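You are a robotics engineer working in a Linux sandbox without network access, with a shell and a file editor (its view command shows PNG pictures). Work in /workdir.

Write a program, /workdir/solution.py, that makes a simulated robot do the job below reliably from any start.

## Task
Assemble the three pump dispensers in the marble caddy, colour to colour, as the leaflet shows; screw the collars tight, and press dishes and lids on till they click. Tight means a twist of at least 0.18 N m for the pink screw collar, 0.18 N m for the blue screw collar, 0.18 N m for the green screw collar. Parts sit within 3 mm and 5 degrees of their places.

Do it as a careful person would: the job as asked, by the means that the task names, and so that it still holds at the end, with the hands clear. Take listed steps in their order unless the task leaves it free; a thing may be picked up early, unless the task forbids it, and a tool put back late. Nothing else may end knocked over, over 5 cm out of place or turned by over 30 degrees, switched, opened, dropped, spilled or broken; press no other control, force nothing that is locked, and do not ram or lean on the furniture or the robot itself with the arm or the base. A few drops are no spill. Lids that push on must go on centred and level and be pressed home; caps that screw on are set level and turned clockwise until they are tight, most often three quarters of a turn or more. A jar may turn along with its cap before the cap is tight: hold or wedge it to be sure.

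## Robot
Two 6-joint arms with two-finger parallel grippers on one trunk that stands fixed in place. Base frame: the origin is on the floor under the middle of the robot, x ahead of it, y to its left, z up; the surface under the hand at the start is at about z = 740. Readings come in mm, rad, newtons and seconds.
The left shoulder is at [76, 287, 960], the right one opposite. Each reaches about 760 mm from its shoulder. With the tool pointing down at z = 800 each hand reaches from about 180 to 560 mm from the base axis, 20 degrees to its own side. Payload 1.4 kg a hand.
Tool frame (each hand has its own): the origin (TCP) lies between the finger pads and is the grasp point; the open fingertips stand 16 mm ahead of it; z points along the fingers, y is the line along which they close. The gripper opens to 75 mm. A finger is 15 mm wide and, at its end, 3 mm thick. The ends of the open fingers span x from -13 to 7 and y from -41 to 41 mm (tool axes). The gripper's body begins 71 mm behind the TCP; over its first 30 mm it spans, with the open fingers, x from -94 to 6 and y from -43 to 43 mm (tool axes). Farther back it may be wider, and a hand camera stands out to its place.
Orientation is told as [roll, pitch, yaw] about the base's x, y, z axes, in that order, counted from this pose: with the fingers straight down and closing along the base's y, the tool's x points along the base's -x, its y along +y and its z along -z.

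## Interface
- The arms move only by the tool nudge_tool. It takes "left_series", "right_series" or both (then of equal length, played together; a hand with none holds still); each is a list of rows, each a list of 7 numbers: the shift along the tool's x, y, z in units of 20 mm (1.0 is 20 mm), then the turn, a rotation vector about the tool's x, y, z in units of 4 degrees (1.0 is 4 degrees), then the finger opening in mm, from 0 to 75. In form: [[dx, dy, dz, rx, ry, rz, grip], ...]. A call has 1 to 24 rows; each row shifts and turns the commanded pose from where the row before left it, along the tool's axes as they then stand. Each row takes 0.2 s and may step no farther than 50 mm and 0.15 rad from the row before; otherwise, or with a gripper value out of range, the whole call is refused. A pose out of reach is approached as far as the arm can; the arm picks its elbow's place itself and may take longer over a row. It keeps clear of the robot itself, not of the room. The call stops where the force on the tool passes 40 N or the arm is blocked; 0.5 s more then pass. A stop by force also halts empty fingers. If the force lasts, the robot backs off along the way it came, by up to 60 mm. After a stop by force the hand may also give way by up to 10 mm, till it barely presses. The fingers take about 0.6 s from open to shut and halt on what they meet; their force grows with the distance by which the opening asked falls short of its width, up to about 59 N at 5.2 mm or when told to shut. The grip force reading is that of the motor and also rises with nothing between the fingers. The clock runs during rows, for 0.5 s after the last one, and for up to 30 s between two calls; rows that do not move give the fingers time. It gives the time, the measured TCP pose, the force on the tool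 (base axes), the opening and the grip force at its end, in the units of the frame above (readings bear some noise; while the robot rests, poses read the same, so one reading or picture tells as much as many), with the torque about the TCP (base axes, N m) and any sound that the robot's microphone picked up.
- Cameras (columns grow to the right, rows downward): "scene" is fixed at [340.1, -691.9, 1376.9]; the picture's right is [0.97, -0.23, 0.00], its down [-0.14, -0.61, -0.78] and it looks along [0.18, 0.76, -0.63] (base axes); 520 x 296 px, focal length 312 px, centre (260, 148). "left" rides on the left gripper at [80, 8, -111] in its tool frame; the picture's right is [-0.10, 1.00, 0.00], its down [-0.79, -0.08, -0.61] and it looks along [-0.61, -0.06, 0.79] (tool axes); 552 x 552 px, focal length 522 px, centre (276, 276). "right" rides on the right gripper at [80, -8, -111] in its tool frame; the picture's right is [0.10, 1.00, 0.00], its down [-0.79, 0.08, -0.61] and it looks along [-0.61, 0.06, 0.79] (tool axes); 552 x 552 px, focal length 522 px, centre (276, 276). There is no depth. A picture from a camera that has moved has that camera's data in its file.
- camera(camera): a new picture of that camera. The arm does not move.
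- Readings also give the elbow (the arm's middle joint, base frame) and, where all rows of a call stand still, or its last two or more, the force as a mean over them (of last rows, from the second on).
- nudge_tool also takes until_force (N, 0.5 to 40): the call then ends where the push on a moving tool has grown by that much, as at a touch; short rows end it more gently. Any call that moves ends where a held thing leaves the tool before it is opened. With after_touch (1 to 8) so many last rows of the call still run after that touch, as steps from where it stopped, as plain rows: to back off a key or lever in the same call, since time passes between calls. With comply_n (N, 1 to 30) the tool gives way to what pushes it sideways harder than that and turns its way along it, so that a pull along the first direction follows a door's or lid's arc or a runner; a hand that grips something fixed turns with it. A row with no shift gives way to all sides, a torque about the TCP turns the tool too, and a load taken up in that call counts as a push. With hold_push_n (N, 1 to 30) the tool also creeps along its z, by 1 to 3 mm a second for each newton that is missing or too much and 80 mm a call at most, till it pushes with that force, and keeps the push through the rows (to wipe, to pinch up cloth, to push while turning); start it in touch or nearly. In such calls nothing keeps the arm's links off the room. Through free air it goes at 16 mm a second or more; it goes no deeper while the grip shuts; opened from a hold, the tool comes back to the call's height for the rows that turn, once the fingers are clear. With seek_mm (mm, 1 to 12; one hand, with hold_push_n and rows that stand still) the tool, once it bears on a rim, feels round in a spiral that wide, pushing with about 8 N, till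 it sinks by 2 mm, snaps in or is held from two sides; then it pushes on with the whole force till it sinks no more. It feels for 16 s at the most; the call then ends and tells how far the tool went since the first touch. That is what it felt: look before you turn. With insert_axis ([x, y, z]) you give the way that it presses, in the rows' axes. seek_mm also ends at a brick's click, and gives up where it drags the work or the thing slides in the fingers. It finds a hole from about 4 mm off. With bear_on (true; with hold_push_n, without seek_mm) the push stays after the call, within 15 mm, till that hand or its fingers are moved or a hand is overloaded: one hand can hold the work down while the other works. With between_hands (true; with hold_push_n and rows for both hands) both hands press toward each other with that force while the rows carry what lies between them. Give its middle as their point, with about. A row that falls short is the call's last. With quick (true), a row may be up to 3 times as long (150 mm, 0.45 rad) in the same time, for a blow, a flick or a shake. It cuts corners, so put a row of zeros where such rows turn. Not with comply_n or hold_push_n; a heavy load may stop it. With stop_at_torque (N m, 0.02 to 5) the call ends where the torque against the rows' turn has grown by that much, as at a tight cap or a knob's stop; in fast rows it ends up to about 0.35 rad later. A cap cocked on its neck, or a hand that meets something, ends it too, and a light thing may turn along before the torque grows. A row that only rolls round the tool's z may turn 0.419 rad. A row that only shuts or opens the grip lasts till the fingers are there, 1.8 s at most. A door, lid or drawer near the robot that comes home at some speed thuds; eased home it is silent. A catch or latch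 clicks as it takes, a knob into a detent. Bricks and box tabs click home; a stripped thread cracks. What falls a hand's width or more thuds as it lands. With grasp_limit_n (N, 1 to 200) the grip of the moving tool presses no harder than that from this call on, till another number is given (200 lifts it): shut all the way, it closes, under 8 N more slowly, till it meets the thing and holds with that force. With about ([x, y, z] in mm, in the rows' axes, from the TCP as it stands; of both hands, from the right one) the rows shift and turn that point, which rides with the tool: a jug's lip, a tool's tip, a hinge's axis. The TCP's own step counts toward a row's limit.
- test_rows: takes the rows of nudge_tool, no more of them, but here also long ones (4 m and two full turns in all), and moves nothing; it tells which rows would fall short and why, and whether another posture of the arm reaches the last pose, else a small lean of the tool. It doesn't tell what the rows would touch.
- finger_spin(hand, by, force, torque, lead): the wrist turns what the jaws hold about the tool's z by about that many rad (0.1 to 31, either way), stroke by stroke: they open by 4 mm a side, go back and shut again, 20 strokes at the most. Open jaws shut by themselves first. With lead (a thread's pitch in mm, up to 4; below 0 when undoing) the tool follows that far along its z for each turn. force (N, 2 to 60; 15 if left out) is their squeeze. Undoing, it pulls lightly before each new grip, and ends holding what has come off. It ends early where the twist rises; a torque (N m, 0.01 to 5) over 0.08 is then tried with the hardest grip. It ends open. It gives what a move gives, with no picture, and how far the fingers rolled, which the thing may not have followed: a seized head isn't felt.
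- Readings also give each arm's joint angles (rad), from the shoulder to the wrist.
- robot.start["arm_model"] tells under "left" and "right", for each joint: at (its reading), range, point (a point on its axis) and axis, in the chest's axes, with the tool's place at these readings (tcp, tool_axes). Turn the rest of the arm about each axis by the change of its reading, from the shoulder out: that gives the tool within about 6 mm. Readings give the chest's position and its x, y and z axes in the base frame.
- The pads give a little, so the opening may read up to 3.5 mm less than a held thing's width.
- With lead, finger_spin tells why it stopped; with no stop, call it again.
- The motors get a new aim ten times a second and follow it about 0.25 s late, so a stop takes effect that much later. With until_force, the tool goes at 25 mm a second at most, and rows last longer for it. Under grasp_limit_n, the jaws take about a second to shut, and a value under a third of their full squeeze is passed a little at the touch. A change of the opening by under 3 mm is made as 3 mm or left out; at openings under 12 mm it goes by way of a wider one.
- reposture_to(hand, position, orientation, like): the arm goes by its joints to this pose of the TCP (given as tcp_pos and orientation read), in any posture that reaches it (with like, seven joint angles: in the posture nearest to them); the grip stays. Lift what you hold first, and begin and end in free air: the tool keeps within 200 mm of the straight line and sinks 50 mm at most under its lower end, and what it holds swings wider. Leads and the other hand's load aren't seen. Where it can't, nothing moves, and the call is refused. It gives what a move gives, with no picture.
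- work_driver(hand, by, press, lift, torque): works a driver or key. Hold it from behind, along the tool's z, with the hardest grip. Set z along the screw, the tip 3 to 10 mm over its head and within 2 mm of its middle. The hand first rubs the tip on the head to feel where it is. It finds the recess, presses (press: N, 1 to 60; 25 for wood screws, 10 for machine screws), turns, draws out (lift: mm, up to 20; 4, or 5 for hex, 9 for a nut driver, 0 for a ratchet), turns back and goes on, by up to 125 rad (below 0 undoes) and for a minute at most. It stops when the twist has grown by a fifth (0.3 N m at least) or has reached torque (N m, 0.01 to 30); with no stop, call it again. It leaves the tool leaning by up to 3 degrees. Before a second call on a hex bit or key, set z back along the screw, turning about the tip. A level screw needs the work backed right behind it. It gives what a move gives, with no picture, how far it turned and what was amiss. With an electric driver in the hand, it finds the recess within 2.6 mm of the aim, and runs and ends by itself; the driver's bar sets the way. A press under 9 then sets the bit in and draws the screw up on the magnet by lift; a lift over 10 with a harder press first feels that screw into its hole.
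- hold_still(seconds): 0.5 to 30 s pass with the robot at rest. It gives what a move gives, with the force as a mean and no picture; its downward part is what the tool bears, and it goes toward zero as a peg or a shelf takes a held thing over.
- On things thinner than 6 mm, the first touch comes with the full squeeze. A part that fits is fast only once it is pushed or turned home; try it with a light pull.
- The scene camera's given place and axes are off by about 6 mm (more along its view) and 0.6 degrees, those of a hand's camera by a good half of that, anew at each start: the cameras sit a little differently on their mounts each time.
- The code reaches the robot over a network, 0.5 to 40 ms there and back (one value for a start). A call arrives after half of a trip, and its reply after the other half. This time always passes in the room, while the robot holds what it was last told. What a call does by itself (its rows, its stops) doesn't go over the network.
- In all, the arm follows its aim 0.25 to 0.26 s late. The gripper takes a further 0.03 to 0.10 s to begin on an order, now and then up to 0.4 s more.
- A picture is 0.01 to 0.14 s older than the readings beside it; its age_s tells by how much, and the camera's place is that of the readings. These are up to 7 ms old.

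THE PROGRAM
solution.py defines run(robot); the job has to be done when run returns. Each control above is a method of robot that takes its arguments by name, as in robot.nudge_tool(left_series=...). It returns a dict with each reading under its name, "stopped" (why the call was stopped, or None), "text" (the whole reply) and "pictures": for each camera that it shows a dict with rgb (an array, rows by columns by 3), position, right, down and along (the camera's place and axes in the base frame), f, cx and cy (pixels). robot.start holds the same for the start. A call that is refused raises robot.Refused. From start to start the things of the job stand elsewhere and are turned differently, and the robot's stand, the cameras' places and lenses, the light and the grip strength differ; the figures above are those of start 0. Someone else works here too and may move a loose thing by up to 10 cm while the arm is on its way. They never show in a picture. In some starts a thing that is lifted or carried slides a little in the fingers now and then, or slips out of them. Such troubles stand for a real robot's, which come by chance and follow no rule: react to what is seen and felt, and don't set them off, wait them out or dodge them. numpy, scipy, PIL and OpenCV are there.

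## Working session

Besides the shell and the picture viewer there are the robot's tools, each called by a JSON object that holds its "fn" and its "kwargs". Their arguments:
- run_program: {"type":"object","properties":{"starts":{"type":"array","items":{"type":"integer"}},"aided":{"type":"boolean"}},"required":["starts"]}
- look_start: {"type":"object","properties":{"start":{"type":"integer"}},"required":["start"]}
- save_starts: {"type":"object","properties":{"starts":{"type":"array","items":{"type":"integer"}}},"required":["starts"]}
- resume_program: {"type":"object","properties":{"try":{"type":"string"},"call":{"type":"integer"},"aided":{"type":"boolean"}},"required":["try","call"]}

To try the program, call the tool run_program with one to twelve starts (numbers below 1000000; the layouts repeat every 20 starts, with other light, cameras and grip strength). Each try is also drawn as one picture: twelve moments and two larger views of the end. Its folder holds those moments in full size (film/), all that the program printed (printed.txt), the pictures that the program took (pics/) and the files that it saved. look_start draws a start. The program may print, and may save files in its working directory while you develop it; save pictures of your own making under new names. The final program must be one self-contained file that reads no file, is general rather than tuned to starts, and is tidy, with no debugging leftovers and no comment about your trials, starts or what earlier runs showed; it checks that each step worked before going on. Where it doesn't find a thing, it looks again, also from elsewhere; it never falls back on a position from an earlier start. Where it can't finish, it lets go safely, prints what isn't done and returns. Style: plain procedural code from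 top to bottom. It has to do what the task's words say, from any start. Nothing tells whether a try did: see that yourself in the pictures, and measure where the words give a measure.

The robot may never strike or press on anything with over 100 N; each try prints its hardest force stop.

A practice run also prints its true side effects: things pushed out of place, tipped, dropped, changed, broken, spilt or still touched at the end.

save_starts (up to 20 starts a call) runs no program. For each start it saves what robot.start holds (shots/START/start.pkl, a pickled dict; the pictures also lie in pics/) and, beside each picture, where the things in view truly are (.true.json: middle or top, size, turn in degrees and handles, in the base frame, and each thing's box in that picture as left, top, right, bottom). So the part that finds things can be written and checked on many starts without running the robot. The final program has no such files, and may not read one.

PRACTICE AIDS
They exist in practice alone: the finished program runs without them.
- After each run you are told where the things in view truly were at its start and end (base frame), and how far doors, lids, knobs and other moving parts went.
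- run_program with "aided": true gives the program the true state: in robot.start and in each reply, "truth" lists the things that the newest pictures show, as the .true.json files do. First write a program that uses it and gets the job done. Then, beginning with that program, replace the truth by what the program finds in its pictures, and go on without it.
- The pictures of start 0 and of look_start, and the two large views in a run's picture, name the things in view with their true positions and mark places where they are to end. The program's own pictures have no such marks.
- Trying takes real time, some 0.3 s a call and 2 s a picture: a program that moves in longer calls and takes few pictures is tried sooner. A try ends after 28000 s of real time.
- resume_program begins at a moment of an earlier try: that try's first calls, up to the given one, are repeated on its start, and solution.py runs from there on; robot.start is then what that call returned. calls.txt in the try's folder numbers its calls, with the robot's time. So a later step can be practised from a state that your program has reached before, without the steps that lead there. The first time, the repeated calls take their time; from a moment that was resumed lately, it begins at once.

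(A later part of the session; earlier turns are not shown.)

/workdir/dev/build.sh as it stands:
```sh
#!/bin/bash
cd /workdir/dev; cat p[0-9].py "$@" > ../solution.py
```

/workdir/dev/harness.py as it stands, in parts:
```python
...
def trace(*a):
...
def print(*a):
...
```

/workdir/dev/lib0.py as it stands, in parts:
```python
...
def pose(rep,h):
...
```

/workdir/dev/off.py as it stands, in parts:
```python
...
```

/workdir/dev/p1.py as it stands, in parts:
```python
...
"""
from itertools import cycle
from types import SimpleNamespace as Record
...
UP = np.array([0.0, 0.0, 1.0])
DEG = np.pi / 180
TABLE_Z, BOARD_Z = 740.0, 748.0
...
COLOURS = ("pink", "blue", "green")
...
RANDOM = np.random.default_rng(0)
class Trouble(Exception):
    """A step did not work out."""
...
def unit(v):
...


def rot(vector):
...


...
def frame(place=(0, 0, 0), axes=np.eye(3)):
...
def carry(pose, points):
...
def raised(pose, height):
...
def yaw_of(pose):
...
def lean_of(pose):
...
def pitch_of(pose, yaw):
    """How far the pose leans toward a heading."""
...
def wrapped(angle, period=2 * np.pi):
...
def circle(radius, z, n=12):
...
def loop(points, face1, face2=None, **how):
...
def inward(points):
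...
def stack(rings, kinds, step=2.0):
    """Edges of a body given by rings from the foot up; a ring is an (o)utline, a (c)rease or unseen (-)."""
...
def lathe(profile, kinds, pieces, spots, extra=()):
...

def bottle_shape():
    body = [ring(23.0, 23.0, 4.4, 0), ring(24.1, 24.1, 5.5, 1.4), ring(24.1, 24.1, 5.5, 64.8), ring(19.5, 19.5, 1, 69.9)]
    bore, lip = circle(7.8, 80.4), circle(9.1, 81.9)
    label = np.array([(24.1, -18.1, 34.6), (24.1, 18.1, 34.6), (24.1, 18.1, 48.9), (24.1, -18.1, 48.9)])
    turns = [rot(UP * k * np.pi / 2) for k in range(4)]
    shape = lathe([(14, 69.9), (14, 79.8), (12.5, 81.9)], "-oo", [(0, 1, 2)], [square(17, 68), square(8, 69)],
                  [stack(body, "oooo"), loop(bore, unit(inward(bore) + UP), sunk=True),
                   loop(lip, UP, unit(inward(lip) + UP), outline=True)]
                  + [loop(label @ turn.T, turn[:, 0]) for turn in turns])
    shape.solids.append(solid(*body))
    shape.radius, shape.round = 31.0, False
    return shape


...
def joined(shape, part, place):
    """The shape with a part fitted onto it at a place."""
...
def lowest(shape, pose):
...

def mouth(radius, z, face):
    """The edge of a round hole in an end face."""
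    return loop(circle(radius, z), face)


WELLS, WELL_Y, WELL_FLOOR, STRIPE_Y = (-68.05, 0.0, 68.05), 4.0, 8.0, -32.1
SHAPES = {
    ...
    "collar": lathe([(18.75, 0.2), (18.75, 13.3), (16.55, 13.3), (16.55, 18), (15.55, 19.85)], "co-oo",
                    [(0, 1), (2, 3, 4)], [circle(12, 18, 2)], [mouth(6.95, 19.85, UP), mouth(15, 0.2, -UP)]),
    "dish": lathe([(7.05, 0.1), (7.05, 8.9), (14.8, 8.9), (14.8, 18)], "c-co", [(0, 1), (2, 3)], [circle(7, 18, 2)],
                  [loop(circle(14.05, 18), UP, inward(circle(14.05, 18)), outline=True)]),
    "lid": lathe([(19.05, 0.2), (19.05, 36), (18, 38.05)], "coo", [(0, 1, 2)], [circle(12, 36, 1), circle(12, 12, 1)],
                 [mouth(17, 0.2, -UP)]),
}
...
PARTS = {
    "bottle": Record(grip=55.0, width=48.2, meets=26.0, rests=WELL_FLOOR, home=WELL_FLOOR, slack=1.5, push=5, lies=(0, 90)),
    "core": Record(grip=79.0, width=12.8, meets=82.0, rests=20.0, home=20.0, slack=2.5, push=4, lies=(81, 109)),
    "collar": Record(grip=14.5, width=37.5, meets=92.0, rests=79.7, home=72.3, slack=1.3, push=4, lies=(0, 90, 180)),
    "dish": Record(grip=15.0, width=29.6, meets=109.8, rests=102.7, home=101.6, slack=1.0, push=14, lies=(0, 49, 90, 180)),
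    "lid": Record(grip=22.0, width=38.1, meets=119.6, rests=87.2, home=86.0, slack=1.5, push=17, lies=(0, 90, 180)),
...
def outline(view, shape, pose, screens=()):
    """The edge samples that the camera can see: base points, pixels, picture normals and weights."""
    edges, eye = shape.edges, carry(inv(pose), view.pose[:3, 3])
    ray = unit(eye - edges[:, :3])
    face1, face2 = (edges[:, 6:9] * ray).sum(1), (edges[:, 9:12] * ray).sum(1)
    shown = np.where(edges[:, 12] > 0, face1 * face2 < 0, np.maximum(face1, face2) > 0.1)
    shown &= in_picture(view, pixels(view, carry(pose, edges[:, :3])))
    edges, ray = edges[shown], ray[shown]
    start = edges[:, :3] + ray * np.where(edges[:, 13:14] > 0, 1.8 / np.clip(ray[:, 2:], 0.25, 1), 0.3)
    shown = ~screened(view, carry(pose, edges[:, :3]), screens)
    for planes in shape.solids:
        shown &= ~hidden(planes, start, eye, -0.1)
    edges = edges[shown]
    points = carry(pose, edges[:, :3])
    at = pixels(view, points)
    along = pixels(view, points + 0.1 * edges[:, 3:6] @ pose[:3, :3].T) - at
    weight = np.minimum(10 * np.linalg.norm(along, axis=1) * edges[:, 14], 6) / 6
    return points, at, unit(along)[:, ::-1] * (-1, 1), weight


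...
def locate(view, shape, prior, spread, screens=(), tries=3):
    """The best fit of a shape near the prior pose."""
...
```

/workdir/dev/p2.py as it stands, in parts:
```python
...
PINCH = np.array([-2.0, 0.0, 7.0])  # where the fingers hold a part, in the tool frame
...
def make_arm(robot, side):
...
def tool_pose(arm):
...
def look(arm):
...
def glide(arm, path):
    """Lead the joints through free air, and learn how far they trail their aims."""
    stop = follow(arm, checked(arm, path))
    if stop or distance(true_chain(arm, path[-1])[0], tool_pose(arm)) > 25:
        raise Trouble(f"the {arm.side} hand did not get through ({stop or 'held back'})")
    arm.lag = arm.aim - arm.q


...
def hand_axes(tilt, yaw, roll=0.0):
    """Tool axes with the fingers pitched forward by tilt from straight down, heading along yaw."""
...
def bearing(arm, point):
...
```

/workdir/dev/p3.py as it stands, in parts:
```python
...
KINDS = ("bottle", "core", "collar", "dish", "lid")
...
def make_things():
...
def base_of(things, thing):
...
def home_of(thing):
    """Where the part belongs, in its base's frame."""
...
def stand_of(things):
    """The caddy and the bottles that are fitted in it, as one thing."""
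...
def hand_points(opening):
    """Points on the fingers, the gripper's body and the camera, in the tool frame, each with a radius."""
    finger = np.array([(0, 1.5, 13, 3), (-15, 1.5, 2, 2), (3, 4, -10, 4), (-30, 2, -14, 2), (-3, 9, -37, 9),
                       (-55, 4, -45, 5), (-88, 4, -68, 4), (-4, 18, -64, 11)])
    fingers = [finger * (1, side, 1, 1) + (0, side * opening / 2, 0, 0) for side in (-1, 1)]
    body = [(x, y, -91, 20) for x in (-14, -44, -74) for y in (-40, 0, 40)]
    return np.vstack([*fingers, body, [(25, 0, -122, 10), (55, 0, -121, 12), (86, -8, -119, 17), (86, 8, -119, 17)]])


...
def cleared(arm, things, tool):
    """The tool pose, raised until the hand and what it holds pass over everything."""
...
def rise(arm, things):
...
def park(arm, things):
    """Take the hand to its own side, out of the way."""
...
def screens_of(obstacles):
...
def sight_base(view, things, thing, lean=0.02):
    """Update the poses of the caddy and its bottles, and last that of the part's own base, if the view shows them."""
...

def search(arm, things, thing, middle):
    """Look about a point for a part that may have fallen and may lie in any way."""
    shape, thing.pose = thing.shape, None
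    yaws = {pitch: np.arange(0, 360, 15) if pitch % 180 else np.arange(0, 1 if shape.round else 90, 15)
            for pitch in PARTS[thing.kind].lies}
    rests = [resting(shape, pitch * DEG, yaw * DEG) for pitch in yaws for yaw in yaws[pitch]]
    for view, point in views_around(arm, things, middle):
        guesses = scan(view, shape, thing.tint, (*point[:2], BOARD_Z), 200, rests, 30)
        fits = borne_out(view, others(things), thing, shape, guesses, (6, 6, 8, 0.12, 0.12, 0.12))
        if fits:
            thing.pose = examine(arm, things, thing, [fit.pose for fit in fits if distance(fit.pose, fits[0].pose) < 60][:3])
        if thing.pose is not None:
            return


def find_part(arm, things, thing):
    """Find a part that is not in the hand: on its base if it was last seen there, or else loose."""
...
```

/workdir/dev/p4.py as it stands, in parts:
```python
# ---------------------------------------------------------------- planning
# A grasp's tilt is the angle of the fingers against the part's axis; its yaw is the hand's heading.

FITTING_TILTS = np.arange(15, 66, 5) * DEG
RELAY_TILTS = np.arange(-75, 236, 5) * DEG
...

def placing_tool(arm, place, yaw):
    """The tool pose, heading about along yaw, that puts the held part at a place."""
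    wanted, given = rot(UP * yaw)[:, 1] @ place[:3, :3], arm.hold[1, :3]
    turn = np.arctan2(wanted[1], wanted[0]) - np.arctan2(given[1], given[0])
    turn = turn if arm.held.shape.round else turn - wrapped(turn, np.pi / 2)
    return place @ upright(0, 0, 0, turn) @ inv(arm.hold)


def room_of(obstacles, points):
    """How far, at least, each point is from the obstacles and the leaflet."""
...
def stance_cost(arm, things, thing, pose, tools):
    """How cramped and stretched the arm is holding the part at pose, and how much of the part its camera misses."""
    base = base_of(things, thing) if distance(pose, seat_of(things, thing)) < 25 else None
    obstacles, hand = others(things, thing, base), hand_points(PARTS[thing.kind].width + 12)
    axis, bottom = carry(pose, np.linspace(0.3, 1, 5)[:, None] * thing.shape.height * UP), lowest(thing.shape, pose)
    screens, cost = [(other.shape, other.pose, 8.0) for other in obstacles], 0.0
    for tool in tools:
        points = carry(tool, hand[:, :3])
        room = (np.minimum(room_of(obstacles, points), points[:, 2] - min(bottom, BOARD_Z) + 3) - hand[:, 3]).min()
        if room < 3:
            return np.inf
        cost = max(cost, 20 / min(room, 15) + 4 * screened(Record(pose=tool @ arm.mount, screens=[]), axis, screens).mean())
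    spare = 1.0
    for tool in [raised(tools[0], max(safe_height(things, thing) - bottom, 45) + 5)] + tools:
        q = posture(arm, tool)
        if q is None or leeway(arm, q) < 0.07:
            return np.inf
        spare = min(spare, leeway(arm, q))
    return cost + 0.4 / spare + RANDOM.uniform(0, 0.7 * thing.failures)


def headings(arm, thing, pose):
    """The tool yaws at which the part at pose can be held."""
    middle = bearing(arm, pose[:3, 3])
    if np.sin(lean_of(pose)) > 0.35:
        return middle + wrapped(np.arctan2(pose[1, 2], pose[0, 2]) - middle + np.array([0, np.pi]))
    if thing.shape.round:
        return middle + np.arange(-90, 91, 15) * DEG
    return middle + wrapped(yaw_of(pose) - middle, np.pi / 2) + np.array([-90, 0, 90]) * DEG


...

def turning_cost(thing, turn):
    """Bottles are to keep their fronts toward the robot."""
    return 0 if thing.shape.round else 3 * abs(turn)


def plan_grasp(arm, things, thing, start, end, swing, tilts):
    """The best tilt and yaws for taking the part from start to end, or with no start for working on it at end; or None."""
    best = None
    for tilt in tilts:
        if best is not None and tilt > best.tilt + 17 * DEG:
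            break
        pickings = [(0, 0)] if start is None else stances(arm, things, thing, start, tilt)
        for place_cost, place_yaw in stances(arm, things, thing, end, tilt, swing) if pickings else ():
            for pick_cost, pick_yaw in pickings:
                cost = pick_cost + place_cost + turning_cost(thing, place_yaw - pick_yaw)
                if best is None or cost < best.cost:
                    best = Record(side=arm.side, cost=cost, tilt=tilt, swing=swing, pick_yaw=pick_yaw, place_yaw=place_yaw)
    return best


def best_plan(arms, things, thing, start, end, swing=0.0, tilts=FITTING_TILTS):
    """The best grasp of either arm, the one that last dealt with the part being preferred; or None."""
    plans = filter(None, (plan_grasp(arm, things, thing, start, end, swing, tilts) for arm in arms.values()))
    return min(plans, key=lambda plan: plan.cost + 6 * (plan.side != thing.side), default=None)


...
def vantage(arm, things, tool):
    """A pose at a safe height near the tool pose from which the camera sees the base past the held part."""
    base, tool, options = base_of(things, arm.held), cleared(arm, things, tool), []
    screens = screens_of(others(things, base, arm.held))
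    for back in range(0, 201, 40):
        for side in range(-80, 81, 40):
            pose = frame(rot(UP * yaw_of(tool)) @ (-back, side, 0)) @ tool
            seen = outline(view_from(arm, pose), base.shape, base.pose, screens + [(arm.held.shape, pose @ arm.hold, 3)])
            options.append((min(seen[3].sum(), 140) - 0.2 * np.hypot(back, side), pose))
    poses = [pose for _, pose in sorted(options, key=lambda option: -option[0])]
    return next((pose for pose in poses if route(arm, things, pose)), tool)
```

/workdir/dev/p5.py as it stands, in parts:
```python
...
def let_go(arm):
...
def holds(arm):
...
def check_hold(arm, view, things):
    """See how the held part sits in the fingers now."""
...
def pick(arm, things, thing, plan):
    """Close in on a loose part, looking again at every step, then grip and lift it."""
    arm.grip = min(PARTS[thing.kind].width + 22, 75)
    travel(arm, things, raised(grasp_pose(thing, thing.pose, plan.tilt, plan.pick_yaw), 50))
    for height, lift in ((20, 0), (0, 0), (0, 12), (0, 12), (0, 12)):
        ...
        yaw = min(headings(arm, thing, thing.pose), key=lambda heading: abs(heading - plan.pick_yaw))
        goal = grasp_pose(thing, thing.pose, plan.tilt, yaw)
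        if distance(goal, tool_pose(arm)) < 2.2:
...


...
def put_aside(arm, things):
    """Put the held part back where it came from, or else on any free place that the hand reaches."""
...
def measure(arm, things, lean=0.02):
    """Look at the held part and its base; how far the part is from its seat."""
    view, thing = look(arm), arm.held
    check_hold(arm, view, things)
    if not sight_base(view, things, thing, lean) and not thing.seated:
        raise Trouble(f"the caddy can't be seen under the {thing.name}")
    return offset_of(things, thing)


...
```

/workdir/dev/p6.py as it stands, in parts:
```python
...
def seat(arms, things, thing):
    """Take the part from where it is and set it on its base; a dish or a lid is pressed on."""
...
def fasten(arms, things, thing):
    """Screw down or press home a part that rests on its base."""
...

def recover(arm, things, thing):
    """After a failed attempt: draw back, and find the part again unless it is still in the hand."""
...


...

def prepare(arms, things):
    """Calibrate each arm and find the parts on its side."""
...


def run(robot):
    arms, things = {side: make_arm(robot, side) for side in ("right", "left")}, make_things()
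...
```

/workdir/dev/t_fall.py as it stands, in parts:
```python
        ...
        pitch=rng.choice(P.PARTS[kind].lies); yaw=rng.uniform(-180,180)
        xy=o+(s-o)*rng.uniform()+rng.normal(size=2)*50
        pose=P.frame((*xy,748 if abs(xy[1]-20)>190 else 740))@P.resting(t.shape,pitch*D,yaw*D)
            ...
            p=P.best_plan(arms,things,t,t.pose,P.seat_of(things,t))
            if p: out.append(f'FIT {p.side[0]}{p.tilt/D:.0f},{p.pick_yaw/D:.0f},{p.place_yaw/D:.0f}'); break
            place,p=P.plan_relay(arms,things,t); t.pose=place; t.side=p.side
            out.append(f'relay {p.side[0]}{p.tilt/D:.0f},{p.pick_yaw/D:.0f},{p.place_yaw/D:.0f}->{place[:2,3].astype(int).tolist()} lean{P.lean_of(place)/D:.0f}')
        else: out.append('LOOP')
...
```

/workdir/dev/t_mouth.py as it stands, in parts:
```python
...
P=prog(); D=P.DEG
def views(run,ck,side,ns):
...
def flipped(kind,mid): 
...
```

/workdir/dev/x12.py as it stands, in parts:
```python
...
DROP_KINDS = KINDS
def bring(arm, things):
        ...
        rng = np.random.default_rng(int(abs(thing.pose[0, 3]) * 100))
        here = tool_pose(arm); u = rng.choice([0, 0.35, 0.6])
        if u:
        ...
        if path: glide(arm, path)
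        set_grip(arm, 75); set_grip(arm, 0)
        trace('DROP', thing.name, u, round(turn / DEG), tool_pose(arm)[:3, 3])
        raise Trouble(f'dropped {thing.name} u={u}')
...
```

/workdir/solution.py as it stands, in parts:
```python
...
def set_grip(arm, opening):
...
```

View /tmp/a.png

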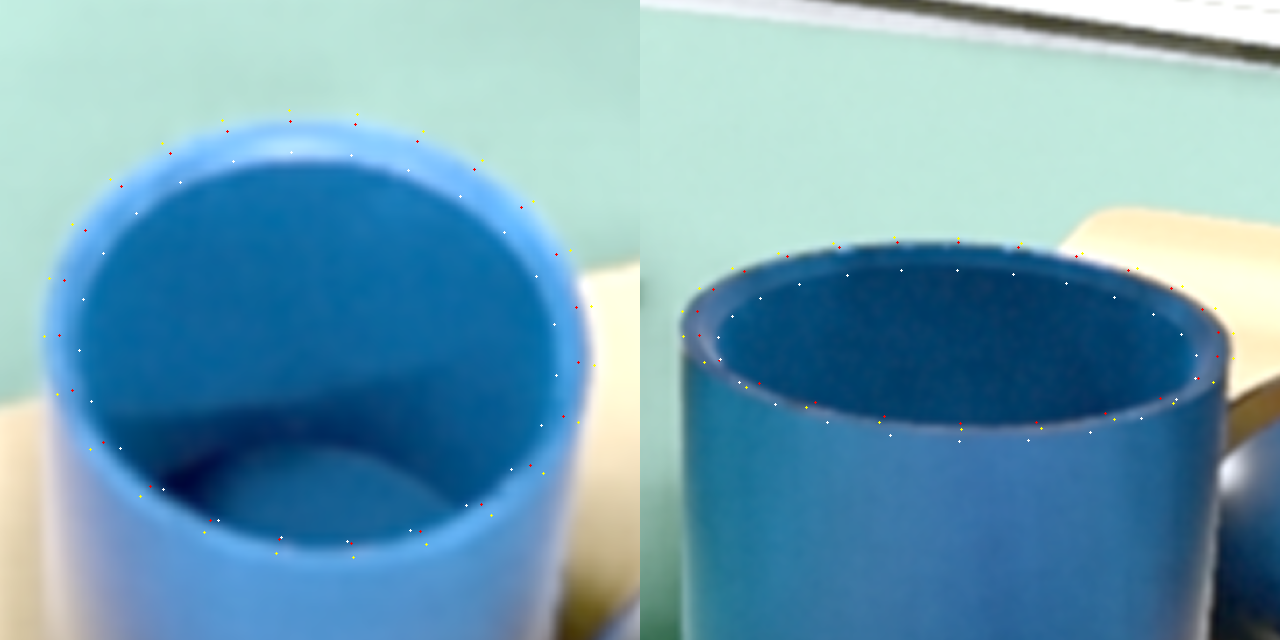

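```bash
cd /workdir/dev && ../py - <<'E'
def sub(path, a, b):
    s=open(path).read(); assert s.count(a)==1, (path, a[:60], s.count(a)); open(path,'w').write(s.replace(a,b))
sub('p1.py','1.8 / np.clip(ray[:, 2:], 0.25, 1)','1.8 / np.maximum(np.abs(ray[:, 2:]), 0.25)')
sub('p1.py','''def mouth(radius, z, face):
    """The edge of a round hole in an end face."""
    return loop(circle(radius, z), face)


''','')
sub('p1.py','''def bottle_shape():
''','''def funnel(lip, bore, face):
    """Edges of a chamfered hole in an end face."""
    return np.vstack([loop(lip, face, unit(inward(lip) + face), outline=True), loop(bore, unit(inward(bore) + face), sunk=True)])


def bottle_shape():
''')
sub('p1.py','''    bore, lip = circle(7.8, 80.4), circle(9.1, 81.9)
''','')
sub('p1.py','''                  [stack(body, "oooo"), loop(bore, unit(inward(bore) + UP), sunk=True),
                   loop(lip, UP, unit(inward(lip) + UP), outline=True)]
''','''                  [stack(body, "oooo"), funnel(circle(9.1, 81.9), circle(7.8, 80.4), UP)]
''')
sub('p1.py','[mouth(6.95, 19.85, UP), mouth(15, 0.2, -UP)]','[loop(circle(6.95, 19.85), UP), loop(circle(15.5, 0.2), -UP)]')
sub('p1.py','''"coo", [(0, 1, 2)], [circle(12, 36, 1), circle(12, 12, 1)],
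                 [mouth(17, 0.2, -UP)]),''','''"ooo", [(0, 1, 2)], [circle(12, 36, 1), circle(12, 12, 1)],
                 [funnel(circle(18, 0.2), circle(16.6, 1.6), -UP)]),''')
E
cat > /tmp/t.py <<'E'
from t_mouth import *
V,_=views('027_start4','lid_blue','right',[746,748,750,752,754,756])
def lid(r0,r,z,k): return P.lathe([(19.05, 0.2), (19.05, 36), (18, 38.05)], k, [(0, 1, 2)], [P.circle(12, 36, 1)],[P.funnel(P.circle(r0,.2),P.circle(r,z),-P.UP)])
for a in ((18,16.6,1.6,'ooo'),(18,16.6,2,'ooo'),(18,16.6,1.2,'ooo'),(17.7,16.6,1.6,'ooo'),(18.3,16.6,1.6,'ooo'),(18,16.8,1.6,'ooo')):
    print('lid',a,[(round(float(f.quality),2),round(f.support)) for v in V for f in [P.locate(v,lid(*a),flipped('lid',(396,-149,769)),(3,3,3,.03,.03,.03))]])
V,_=views('027_start2','collar_pink','right',[523,525,527,529,531,533])
def collar(k,ex): return P.lathe([(18.75, 0.2), (18.75, 13.3), (16.55, 13.3), (16.55, 18), (15.55, 19.85)], k,[(0, 1), (2, 3, 4)], [P.circle(12, 18, 2)], [P.loop(P.circle(6.95, 19.85), P.UP), ex])
for tag,k,ex in (('c','co-oo',P.loop(P.circle(15.5,.2),-P.UP)),('o','oo-oo',P.loop(P.circle(15.5,.2),-P.UP)),('f','co-oo',P.funnel(P.circle(15.5,.2),P.circle(14.3,1.4),-P.UP))):
    print('collar',tag,[(round(float(f.quality),2),round(f.support)) for v in V for f in [P.locate(v,collar(k,ex),flipped('collar',(344,-179,759)),(3,3,3,.03,.03,.03))]])
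E
../py /tmp/t.py
```

```text
lid (18, 16.6, 1.6, 'ooo') [(0.97, 82), (0.97, 83), (0.91, 77), (0.94, 101), (0.84, 111), (0.6, 88)]
lid (18, 16.6, 2, 'ooo') [(0.97, 82), (0.97, 82), (0.92, 77), (0.73, 85), (0.67, 89), (0.58, 84)]
lid (18, 16.6, 1.2, 'ooo') [(0.97, 83), (0.97, 83), (0.91, 77), (0.92, 100), (0.74, 106), (0.69, 104)]
lid (17.7, 16.6, 1.6, 'ooo') [(0.97, 82), (0.97, 83), (0.91, 77), (0.94, 102), (0.76, 107), (0.6, 87)]
lid (18.3, 16.6, 1.6, 'ooo') [(0.97, 82), (0.97, 83), (0.9, 76), (0.96, 102), (0.98, 117), (0.59, 87)]
lid (18, 16.8, 1.6, 'ooo') [(0.99, 83), (0.97, 83), (0.91, 77), (0.97, 104), (0.98, 118), (0.66, 101)]
collar c [(0.78, 80), (0.82, 84), (0.76, 78), (1.0, 92), (1.0, 96), (1.0, 96)]
collar o [(0.75, 65), (0.82, 70), (0.79, 68), (1.0, 92), (1.0, 96), (1.0, 96)]
collar f [(0.89, 88), (0.93, 93), (0.92, 93), (0.96, 86), (0.89, 88), (0.82, 84)]
```

```bash
cd /workdir/dev && ../py - <<'E'
def sub(path, a, b):
    s=open(path).read(); assert s.count(a)==1, (path, a[:60], s.count(a)); open(path,'w').write(s.replace(a,b))
sub('p1.py','[loop(circle(6.95, 19.85), UP), loop(circle(15.5, 0.2), -UP)]','\n                    [loop(circle(6.95, 19.85), UP), funnel(circle(15.5, 0.2), circle(14.4, 1.3), -UP)]')
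sub('p1.py','[circle(12, 18, 2)], \n','[circle(12, 18, 2)],\n')
sub('p1.py','funnel(circle(18, 0.2), circle(16.6, 1.6), -UP)','funnel(circle(18.15, 0.2), circle(16.7, 1.5), -UP)')
# lag
sub('p2.py','''tool_pose(arm)) > 25:
        raise''','''tool_pose(arm)) > 25:
        arm.lag = np.zeros(6)
        raise''')
# hand
sub('p3.py','(-55, 4, -45, 5), (-88','(-55, 10, -45, 10), (-88')
sub('p3.py','''        search(arm, things, thing, middle)''','''        search(arm, things, thing, middle + RANDOM.normal(size=2) * 25 * max(thing.failures - 1, 0))''')
s=open('p4.py').read()
s=s.replace('''# A grasp's tilt is the angle of the fingers against the part's axis; its yaw is the hand's heading.

FITTING_TILTS = np.arange(15, 66, 5) * DEG''','''# A grasp's tilt is the angle of the fingers against the part's axis, and its yaw is the hand's heading.
# To reach a part that lies on its side, the hand may also roll about that axis.

FITTING_TILTS = np.arange(15, 56, 5) * DEG''')
a=s.index('TIPS = '); b=s.index('def placing_tool')
s=s[:a]+'''ROLLS = np.array([0, -12, 12, -24, 24]) * DEG


def grasp_pose(thing, pose, tilt, yaw, roll=0.0):
    """The tool pose that holds the part at pose, with the fingertips above its lowest point."""
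    part = PARTS[thing.kind]
    axes = rot(pose[:3, 2] * roll) @ hand_axes(tilt - pitch_of(pose, yaw), yaw)
    tool = frame(carry(pose, part.grip * UP) - axes @ PINCH, axes)
    tips = [(x, y, 15.7) for x in (6, -5.3) for y in (-part.width / 2 - 12, part.width / 2 + 12)]
    return raised(tool, max(0, lowest(thing.shape, pose) + 2 - carry(tool, tips)[:, 2].min()))


'''+s[b:]
s=s.replace('''    screens, cost = [(other.shape, other.pose, 8.0) for other in obstacles], 0.0
    for tool in tools:
        points = carry(tool, hand[:, :3])
        room = (np.minimum(room_of(obstacles, points), points[:, 2] - min(bottom, BOARD_Z) + 3) - hand[:, 3]).min()
''','''    screens, cost = [(other.shape, other.pose, 8.0) for other in obstacles], 0.0
    floor = np.where(hand[:, 2] > -20, TABLE_Z - 10, BOARD_Z - 3)       # the fingertips are kept up by grasp_pose
    for tool in tools:
        points = carry(tool, hand[:, :3])
        room = (np.minimum(room_of(obstacles, points), points[:, 2] - floor) - hand[:, 3]).min()
''')
a=s.index('def headings'); b=s.index('def turning_cost')
s=s[:a]+'''def lying(pose):
    return np.sin(lean_of(pose)) > 0.35


def headings(arm, thing, pose):
    """The tool yaws at which the part at pose can be held."""
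    middle = bearing(arm, pose[:3, 3])
    if lying(pose):
        return middle + wrapped(np.arctan2(pose[1, 2], pose[0, 2]) - middle + np.array([0, np.pi]))
    if thing.shape.round:
        return middle + np.arange(-90, 91, 15) * DEG
    return middle + wrapped(yaw_of(pose) - middle, np.pi / 2) + np.array([-90, 0, 90]) * DEG


def stances(arm, things, thing, pose, tilt, swing=0.0, rolls=(0.0,)):
    """The cost, yaw and roll of each way to hold the part at pose with this tilt and to swing about that yaw."""
    options = []
    for yaw in headings(arm, thing, pose):
        slant = wrapped(tilt - pitch_of(pose, yaw))
        for roll in rolls if -46 * DEG < slant < 70 * DEG else ():
            tools = [grasp_pose(thing, pose, tilt, yaw + turn, roll) for turn in ((0, -swing, swing) if swing else (0,))]
            awkward = 2 * abs(slant - 15 * DEG) + abs(yaw - bearing(arm, pose[:3, 3])) + 12 * abs(roll)
            options.append((stance_cost(arm, things, thing, pose, tools) + awkward, yaw, roll))
    return [option for option in options if option[0] < np.inf]


'''+s[b:]
a=s.index('def plan_grasp'); b=s.index('def best_plan')
s=s[:a]+'''def plan_grasp(arm, things, thing, start, end, swing, tilts):
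    """The best grasp for taking the part from start to end, or with no start for working on it at end; or None."""
    best = None
    for tilt in tilts:
        if best is not None and tilt > best.tilt + 17 * DEG:
            break
        placings, pickings = stances(arm, things, thing, end, tilt, swing), [(0, 0, 0)]
        if placings and start is not None:
            pickings = stances(arm, things, thing, start, tilt, rolls=ROLLS if lying(start) else (0.0,))
        for (place_cost, place_yaw, _), (pick_cost, pick_yaw, roll) in product(placings, pickings):
            cost = pick_cost + place_cost + turning_cost(thing, place_yaw - pick_yaw)
            if best is None or cost < best.cost:
                best = Record(side=arm.side, cost=cost, tilt=tilt, roll=roll, swing=swing, pick_yaw=pick_yaw, place_yaw=place_yaw)
    return best


'''+s[b:]
s=s.replace('''    base, tool, options = base_of(things, arm.held), cleared(arm, things, tool), []
''','''    base, options = base_of(things, arm.held), []
    tool = cleared(arm, things, tool @ frame(axes=rot((0, max(0, 140 * DEG - lean_of(tool)), 0))))      # look down enough
''')
open('p4.py','w').write(s)
sub('p1.py','from itertools import cycle','from itertools import cycle, product')
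sub('p5.py','plan.tilt, plan.pick_yaw), 50))','plan.tilt, plan.pick_yaw, plan.roll), 50))')
sub('p5.py','goal = grasp_pose(thing, thing.pose, plan.tilt, yaw)','goal = grasp_pose(thing, thing.pose, plan.tilt, yaw, plan.roll)')
sub('p5.py','''    view, thing = look(arm), arm.held
    check_hold(arm, view, things)
    if not sight_base(view, things, thing, lean) and not thing.seated:
        raise Trouble(f"the caddy can't be seen under the {thing.name}")
''','''    view, thing, stand = look(arm), arm.held, stand_of(things)
    check_hold(arm, view, things)
    in_view = outline(view, stand.shape, stand.pose, screens_of([thing]))[3].sum() > 40
    if not sight_base(view, things, thing, lean) and in_view and not thing.seated:
        raise Trouble(f"the caddy is not under the {thing.name}")
''')
s=open('p6.py').read()
a=s.index('def recover'); b=s.index('def prepare')
s=s[:a]+'''def empty_hand(arm, things, keep=False):
    """Let go of a part that is seated or lost; put any other down unless it is to be kept."""
    if arm.held is not None:
        arm.held.pose = tool_pose(arm) @ arm.hold
        if arm.held.seated or not holds(arm):
            let_go(arm)
        elif not keep:
            put_aside(arm, things)


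def recover(arm, things, thing):
    """After a failed attempt: draw back, and find the part again unless it is still well in the hand."""
    empty_hand(arm, things, keep=thing.failures % 3 > 0)
    rise(arm, things)
    if arm.held is None:
        find_part(arm, things, thing)
    if thing.pose is None:
        raise Trouble(f"the {thing.name} can't be found")


def fit(arms, things, thing):
    """Fit one part, starting over a few times where a step fails."""
    for _ in range(5):
        try:
            if thing.failures or thing.pose is None:
                recover(arms[thing.side], things, thing)
            if not thing.seated:
                seat(arms, things, thing)
            if thing.seated and not thing.fast:
                fasten(arms, things, thing)
            if not thing.fast:
                raise Trouble(f"the {thing.name} is not home")
        except Trouble as trouble:
            print(trouble)
            thing.failures += 1
            continue
        thing.fitted = True
        if thing.kind != "bottle":
            bottle = base_of(things, thing)
            bottle.shape, thing.pose = joined(bottle.shape, thing.shape, home_of(thing)), None
        return
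    empty_hand(arms[thing.side], things)


'''+s[b:]
a=s.index('def run(robot)')
s=s[:a]+'''def assemble(arms, things):
    """Go through the leaflet's steps, each from the far well on; a part that gave trouble gets a second turn."""
    for before, kind in zip((None,) + KINDS, KINDS):
        for colour in 2 * (COLOURS[::-1] if kind in KINDS[:2] else COLOURS):
            if not things[kind, colour].fitted and (before is None or things[before, colour].fitted):
                fit(arms, things, things[kind, colour])


def run(robot):
    arms, things = {side: make_arm(robot, side) for side in ("right", "left")}, make_things()
    try:
        prepare(arms, things)
        assemble(arms, things)
    except Trouble as trouble:
        print(trouble)
    for arm in arms.values():
        try:
            empty_hand(arm, things)
            park(arm, things)
        except Trouble as trouble:
            print(trouble)
    missing = [thing.name for thing in things.values() if thing.kind in KINDS and not thing.fitted]
    print("Not fitted: " + ", ".join(missing) if missing else "All three dispensers are assembled.")
'''
open('p6.py','w').write(s)
sub('t_fall.py',"out.append(f'FIT {p.side[0]}{p.tilt/D:.0f},","out.append(f'FIT r{p.roll/D:.0f} {p.side[0]}{p.tilt/D:.0f},")
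sub('t_fall.py',"out.append(f'relay {p.side[0]}","out.append(f'relay r{p.roll/D:.0f} {p.side[0]}")
sub('t_fall.py',"rng.normal(size=2)*50","rng.normal(size=2)*55+(30,0)")
E
(timeout 560 ../py t_fall.py 3 30 > /tmp/f1.txt 2>&1 &  timeout 560 ../py t_plan.py far 0 45 90 135 180 225 270 315 > /tmp/f2.txt 2>&1; wait); cat /tmp/f1.txt /tmp/f2.txt
```

```text
green bottle [488 545] p0 y-8 room87: FIT r0 l35,-8,-0 0s
blue core [427 194] p109 y-25 room49: relay r0 l135,-25,0->[292, 0] lean109 | relay r0 l125,0,0->[292, 0] lean109 | relay r0 l125,0,0->[292, 0] lean109 | relay r0 l125,0,0->[292, 0] lean109 | LOOP 194s
blue collar [ 413 -131] p0 y-73 room33: FIT r0 r30,-35,39 1s
green dish [ 523 -363] p49 y98 room18: relay r0 r-25,-82,134->[370, 0] lean0 | FIT r0 r20,44,33 5s
blue lid [ 564 -192] p90 y-105 room53: relay r-12 r-35,75,134->[370, 0] lean0 | FIT r0 r30,44,39 5s
green bottle [576 250] p90 y126 room47: relay r0 l-70,-54,-135->[306, -28] lean90 | FIT r0 l55,45,0 5s
pink core [471 181] p81 y41 room32: relay r0 l100,41,-45->[303, 31] lean81 | FIT r12 r50,-45,44 8s
pink collar [357 -80] p0 y152 room85: FIT r0 r35,-24,44 1s
blue dish [ 374 -100] p180 y45 room75: relay r0 r230,92,135->[363, -53] lean90 | FIT r0 r55,-45,39 11s
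blue lid [ 553 -216] p180 y-47 room39: relay r0 r230,-50,135->[356, -46] lean90 | FIT r12 r55,-45,9 10s
pink bottle [551 252] p90 y75 room107: FIT r-24 l55,75,-0 0s
green core [377 208] p81 y65 room75: relay r0 l95,65,-45->[303, 31] lean81 | FIT r12 r50,-45,32 8s
green collar [ 317 -259] p0 y20 room105: FIT r0 r20,99,32 2s
blue dish [630 -54] p90 y147 room44: NONE 57s
blue lid [ 547 -102] p0 y17 room43: FIT r0 r30,37,39 2s
pink bottle [509 304] p90 y-6 room124: relay r0 l105,-6,45->[306, -28] lean90 | FIT r-24 l55,45,-0 6s
pink core [470 225] p109 y74 room52: relay r0 l125,74,0->[292, 0] lean109 | relay r0 l125,0,0->[292, 0] lean109 | relay r0 l125,0,0->[292, 0] lean109 | relay r0 l125,0,0->[292, 0] lean109 | LOOP 191s
   leeway rest -0.01
blue collar [ 384 -128] p90 y60 room61: relay r0 r105,60,135->[377, -7] lean90 | FIT r0 r55,135,24 27s
blue dish [ 412 -121] p180 y-79 room62: relay r0 r230,-33,135->[363, -53] lean90 | FIT r0 r55,-45,39 11s
0 gbot l50,-18,-0(15) pcol r50,-52,23(10) pdis r50,-41,38(10) plid r50,-3,38(10) 29s
45 bcol r50,-67,25(9) bdis r50,-53,40(8) plid r55,-3,44(14) blid r50,16,40(8) 30s
90 pcol r50,-53,65(10) pdis r50,-42,50(9) plid r50,-3,50(9) 27s
135  25s
180  24s
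225  24s
270 gbot l50,-0,0(15) 25s
315 gbot l55,-8,0(17) gcor l50,-47,-39(9) 27s
```

```bash
cd /workdir && sed -i 's/lies=(81, 109)/lies=(81,)/' dev/p1.py && ./py - <<'E'
s=open('dev/x12.py').read()
s=s.replace("u = rng.choice([0, 0.35, 0.6])","u = rng.choice([0, 0.2, 0.4, 0.6])")
s=s.replace("        set_grip(arm, 75); set_grip(arm, 0)\n","        set_grip(arm, arm.opening + 6); set_grip(arm, 75); set_grip(arm, 0)\n")
s+='''
_fit2 = fit
def fit(arms, things, thing):
    if KINDS.index(thing.kind) > KINDS.index(DROP_KINDS[-1]): raise Trouble('enough')
    _fit2(arms, things, thing)
'''
open('dev/x12.py','w').write(s)
E
dev/build.sh harness.py x12.py; echo "DROP_KINDS = KINDS[:2]" >> solution.py; cat > dev/rep.sh <<'E'
#!/bin/bash
# compact report of a drop test
for f in /workdir/runs/$1_start*/trace.txt; do echo "== $f"; grep -E "FOUND|>>>|^PLAN.*side" $f | sed -E "s/'(side|cost|tilt|roll|swing|pick_yaw|place_yaw)': //g; s/\.0//g" | grep -vE "PLAN.*" | cut -c1-${2:-130} | uniq -c; done
E
chmod +x dev/rep.sh
```

```text
(no output)
```

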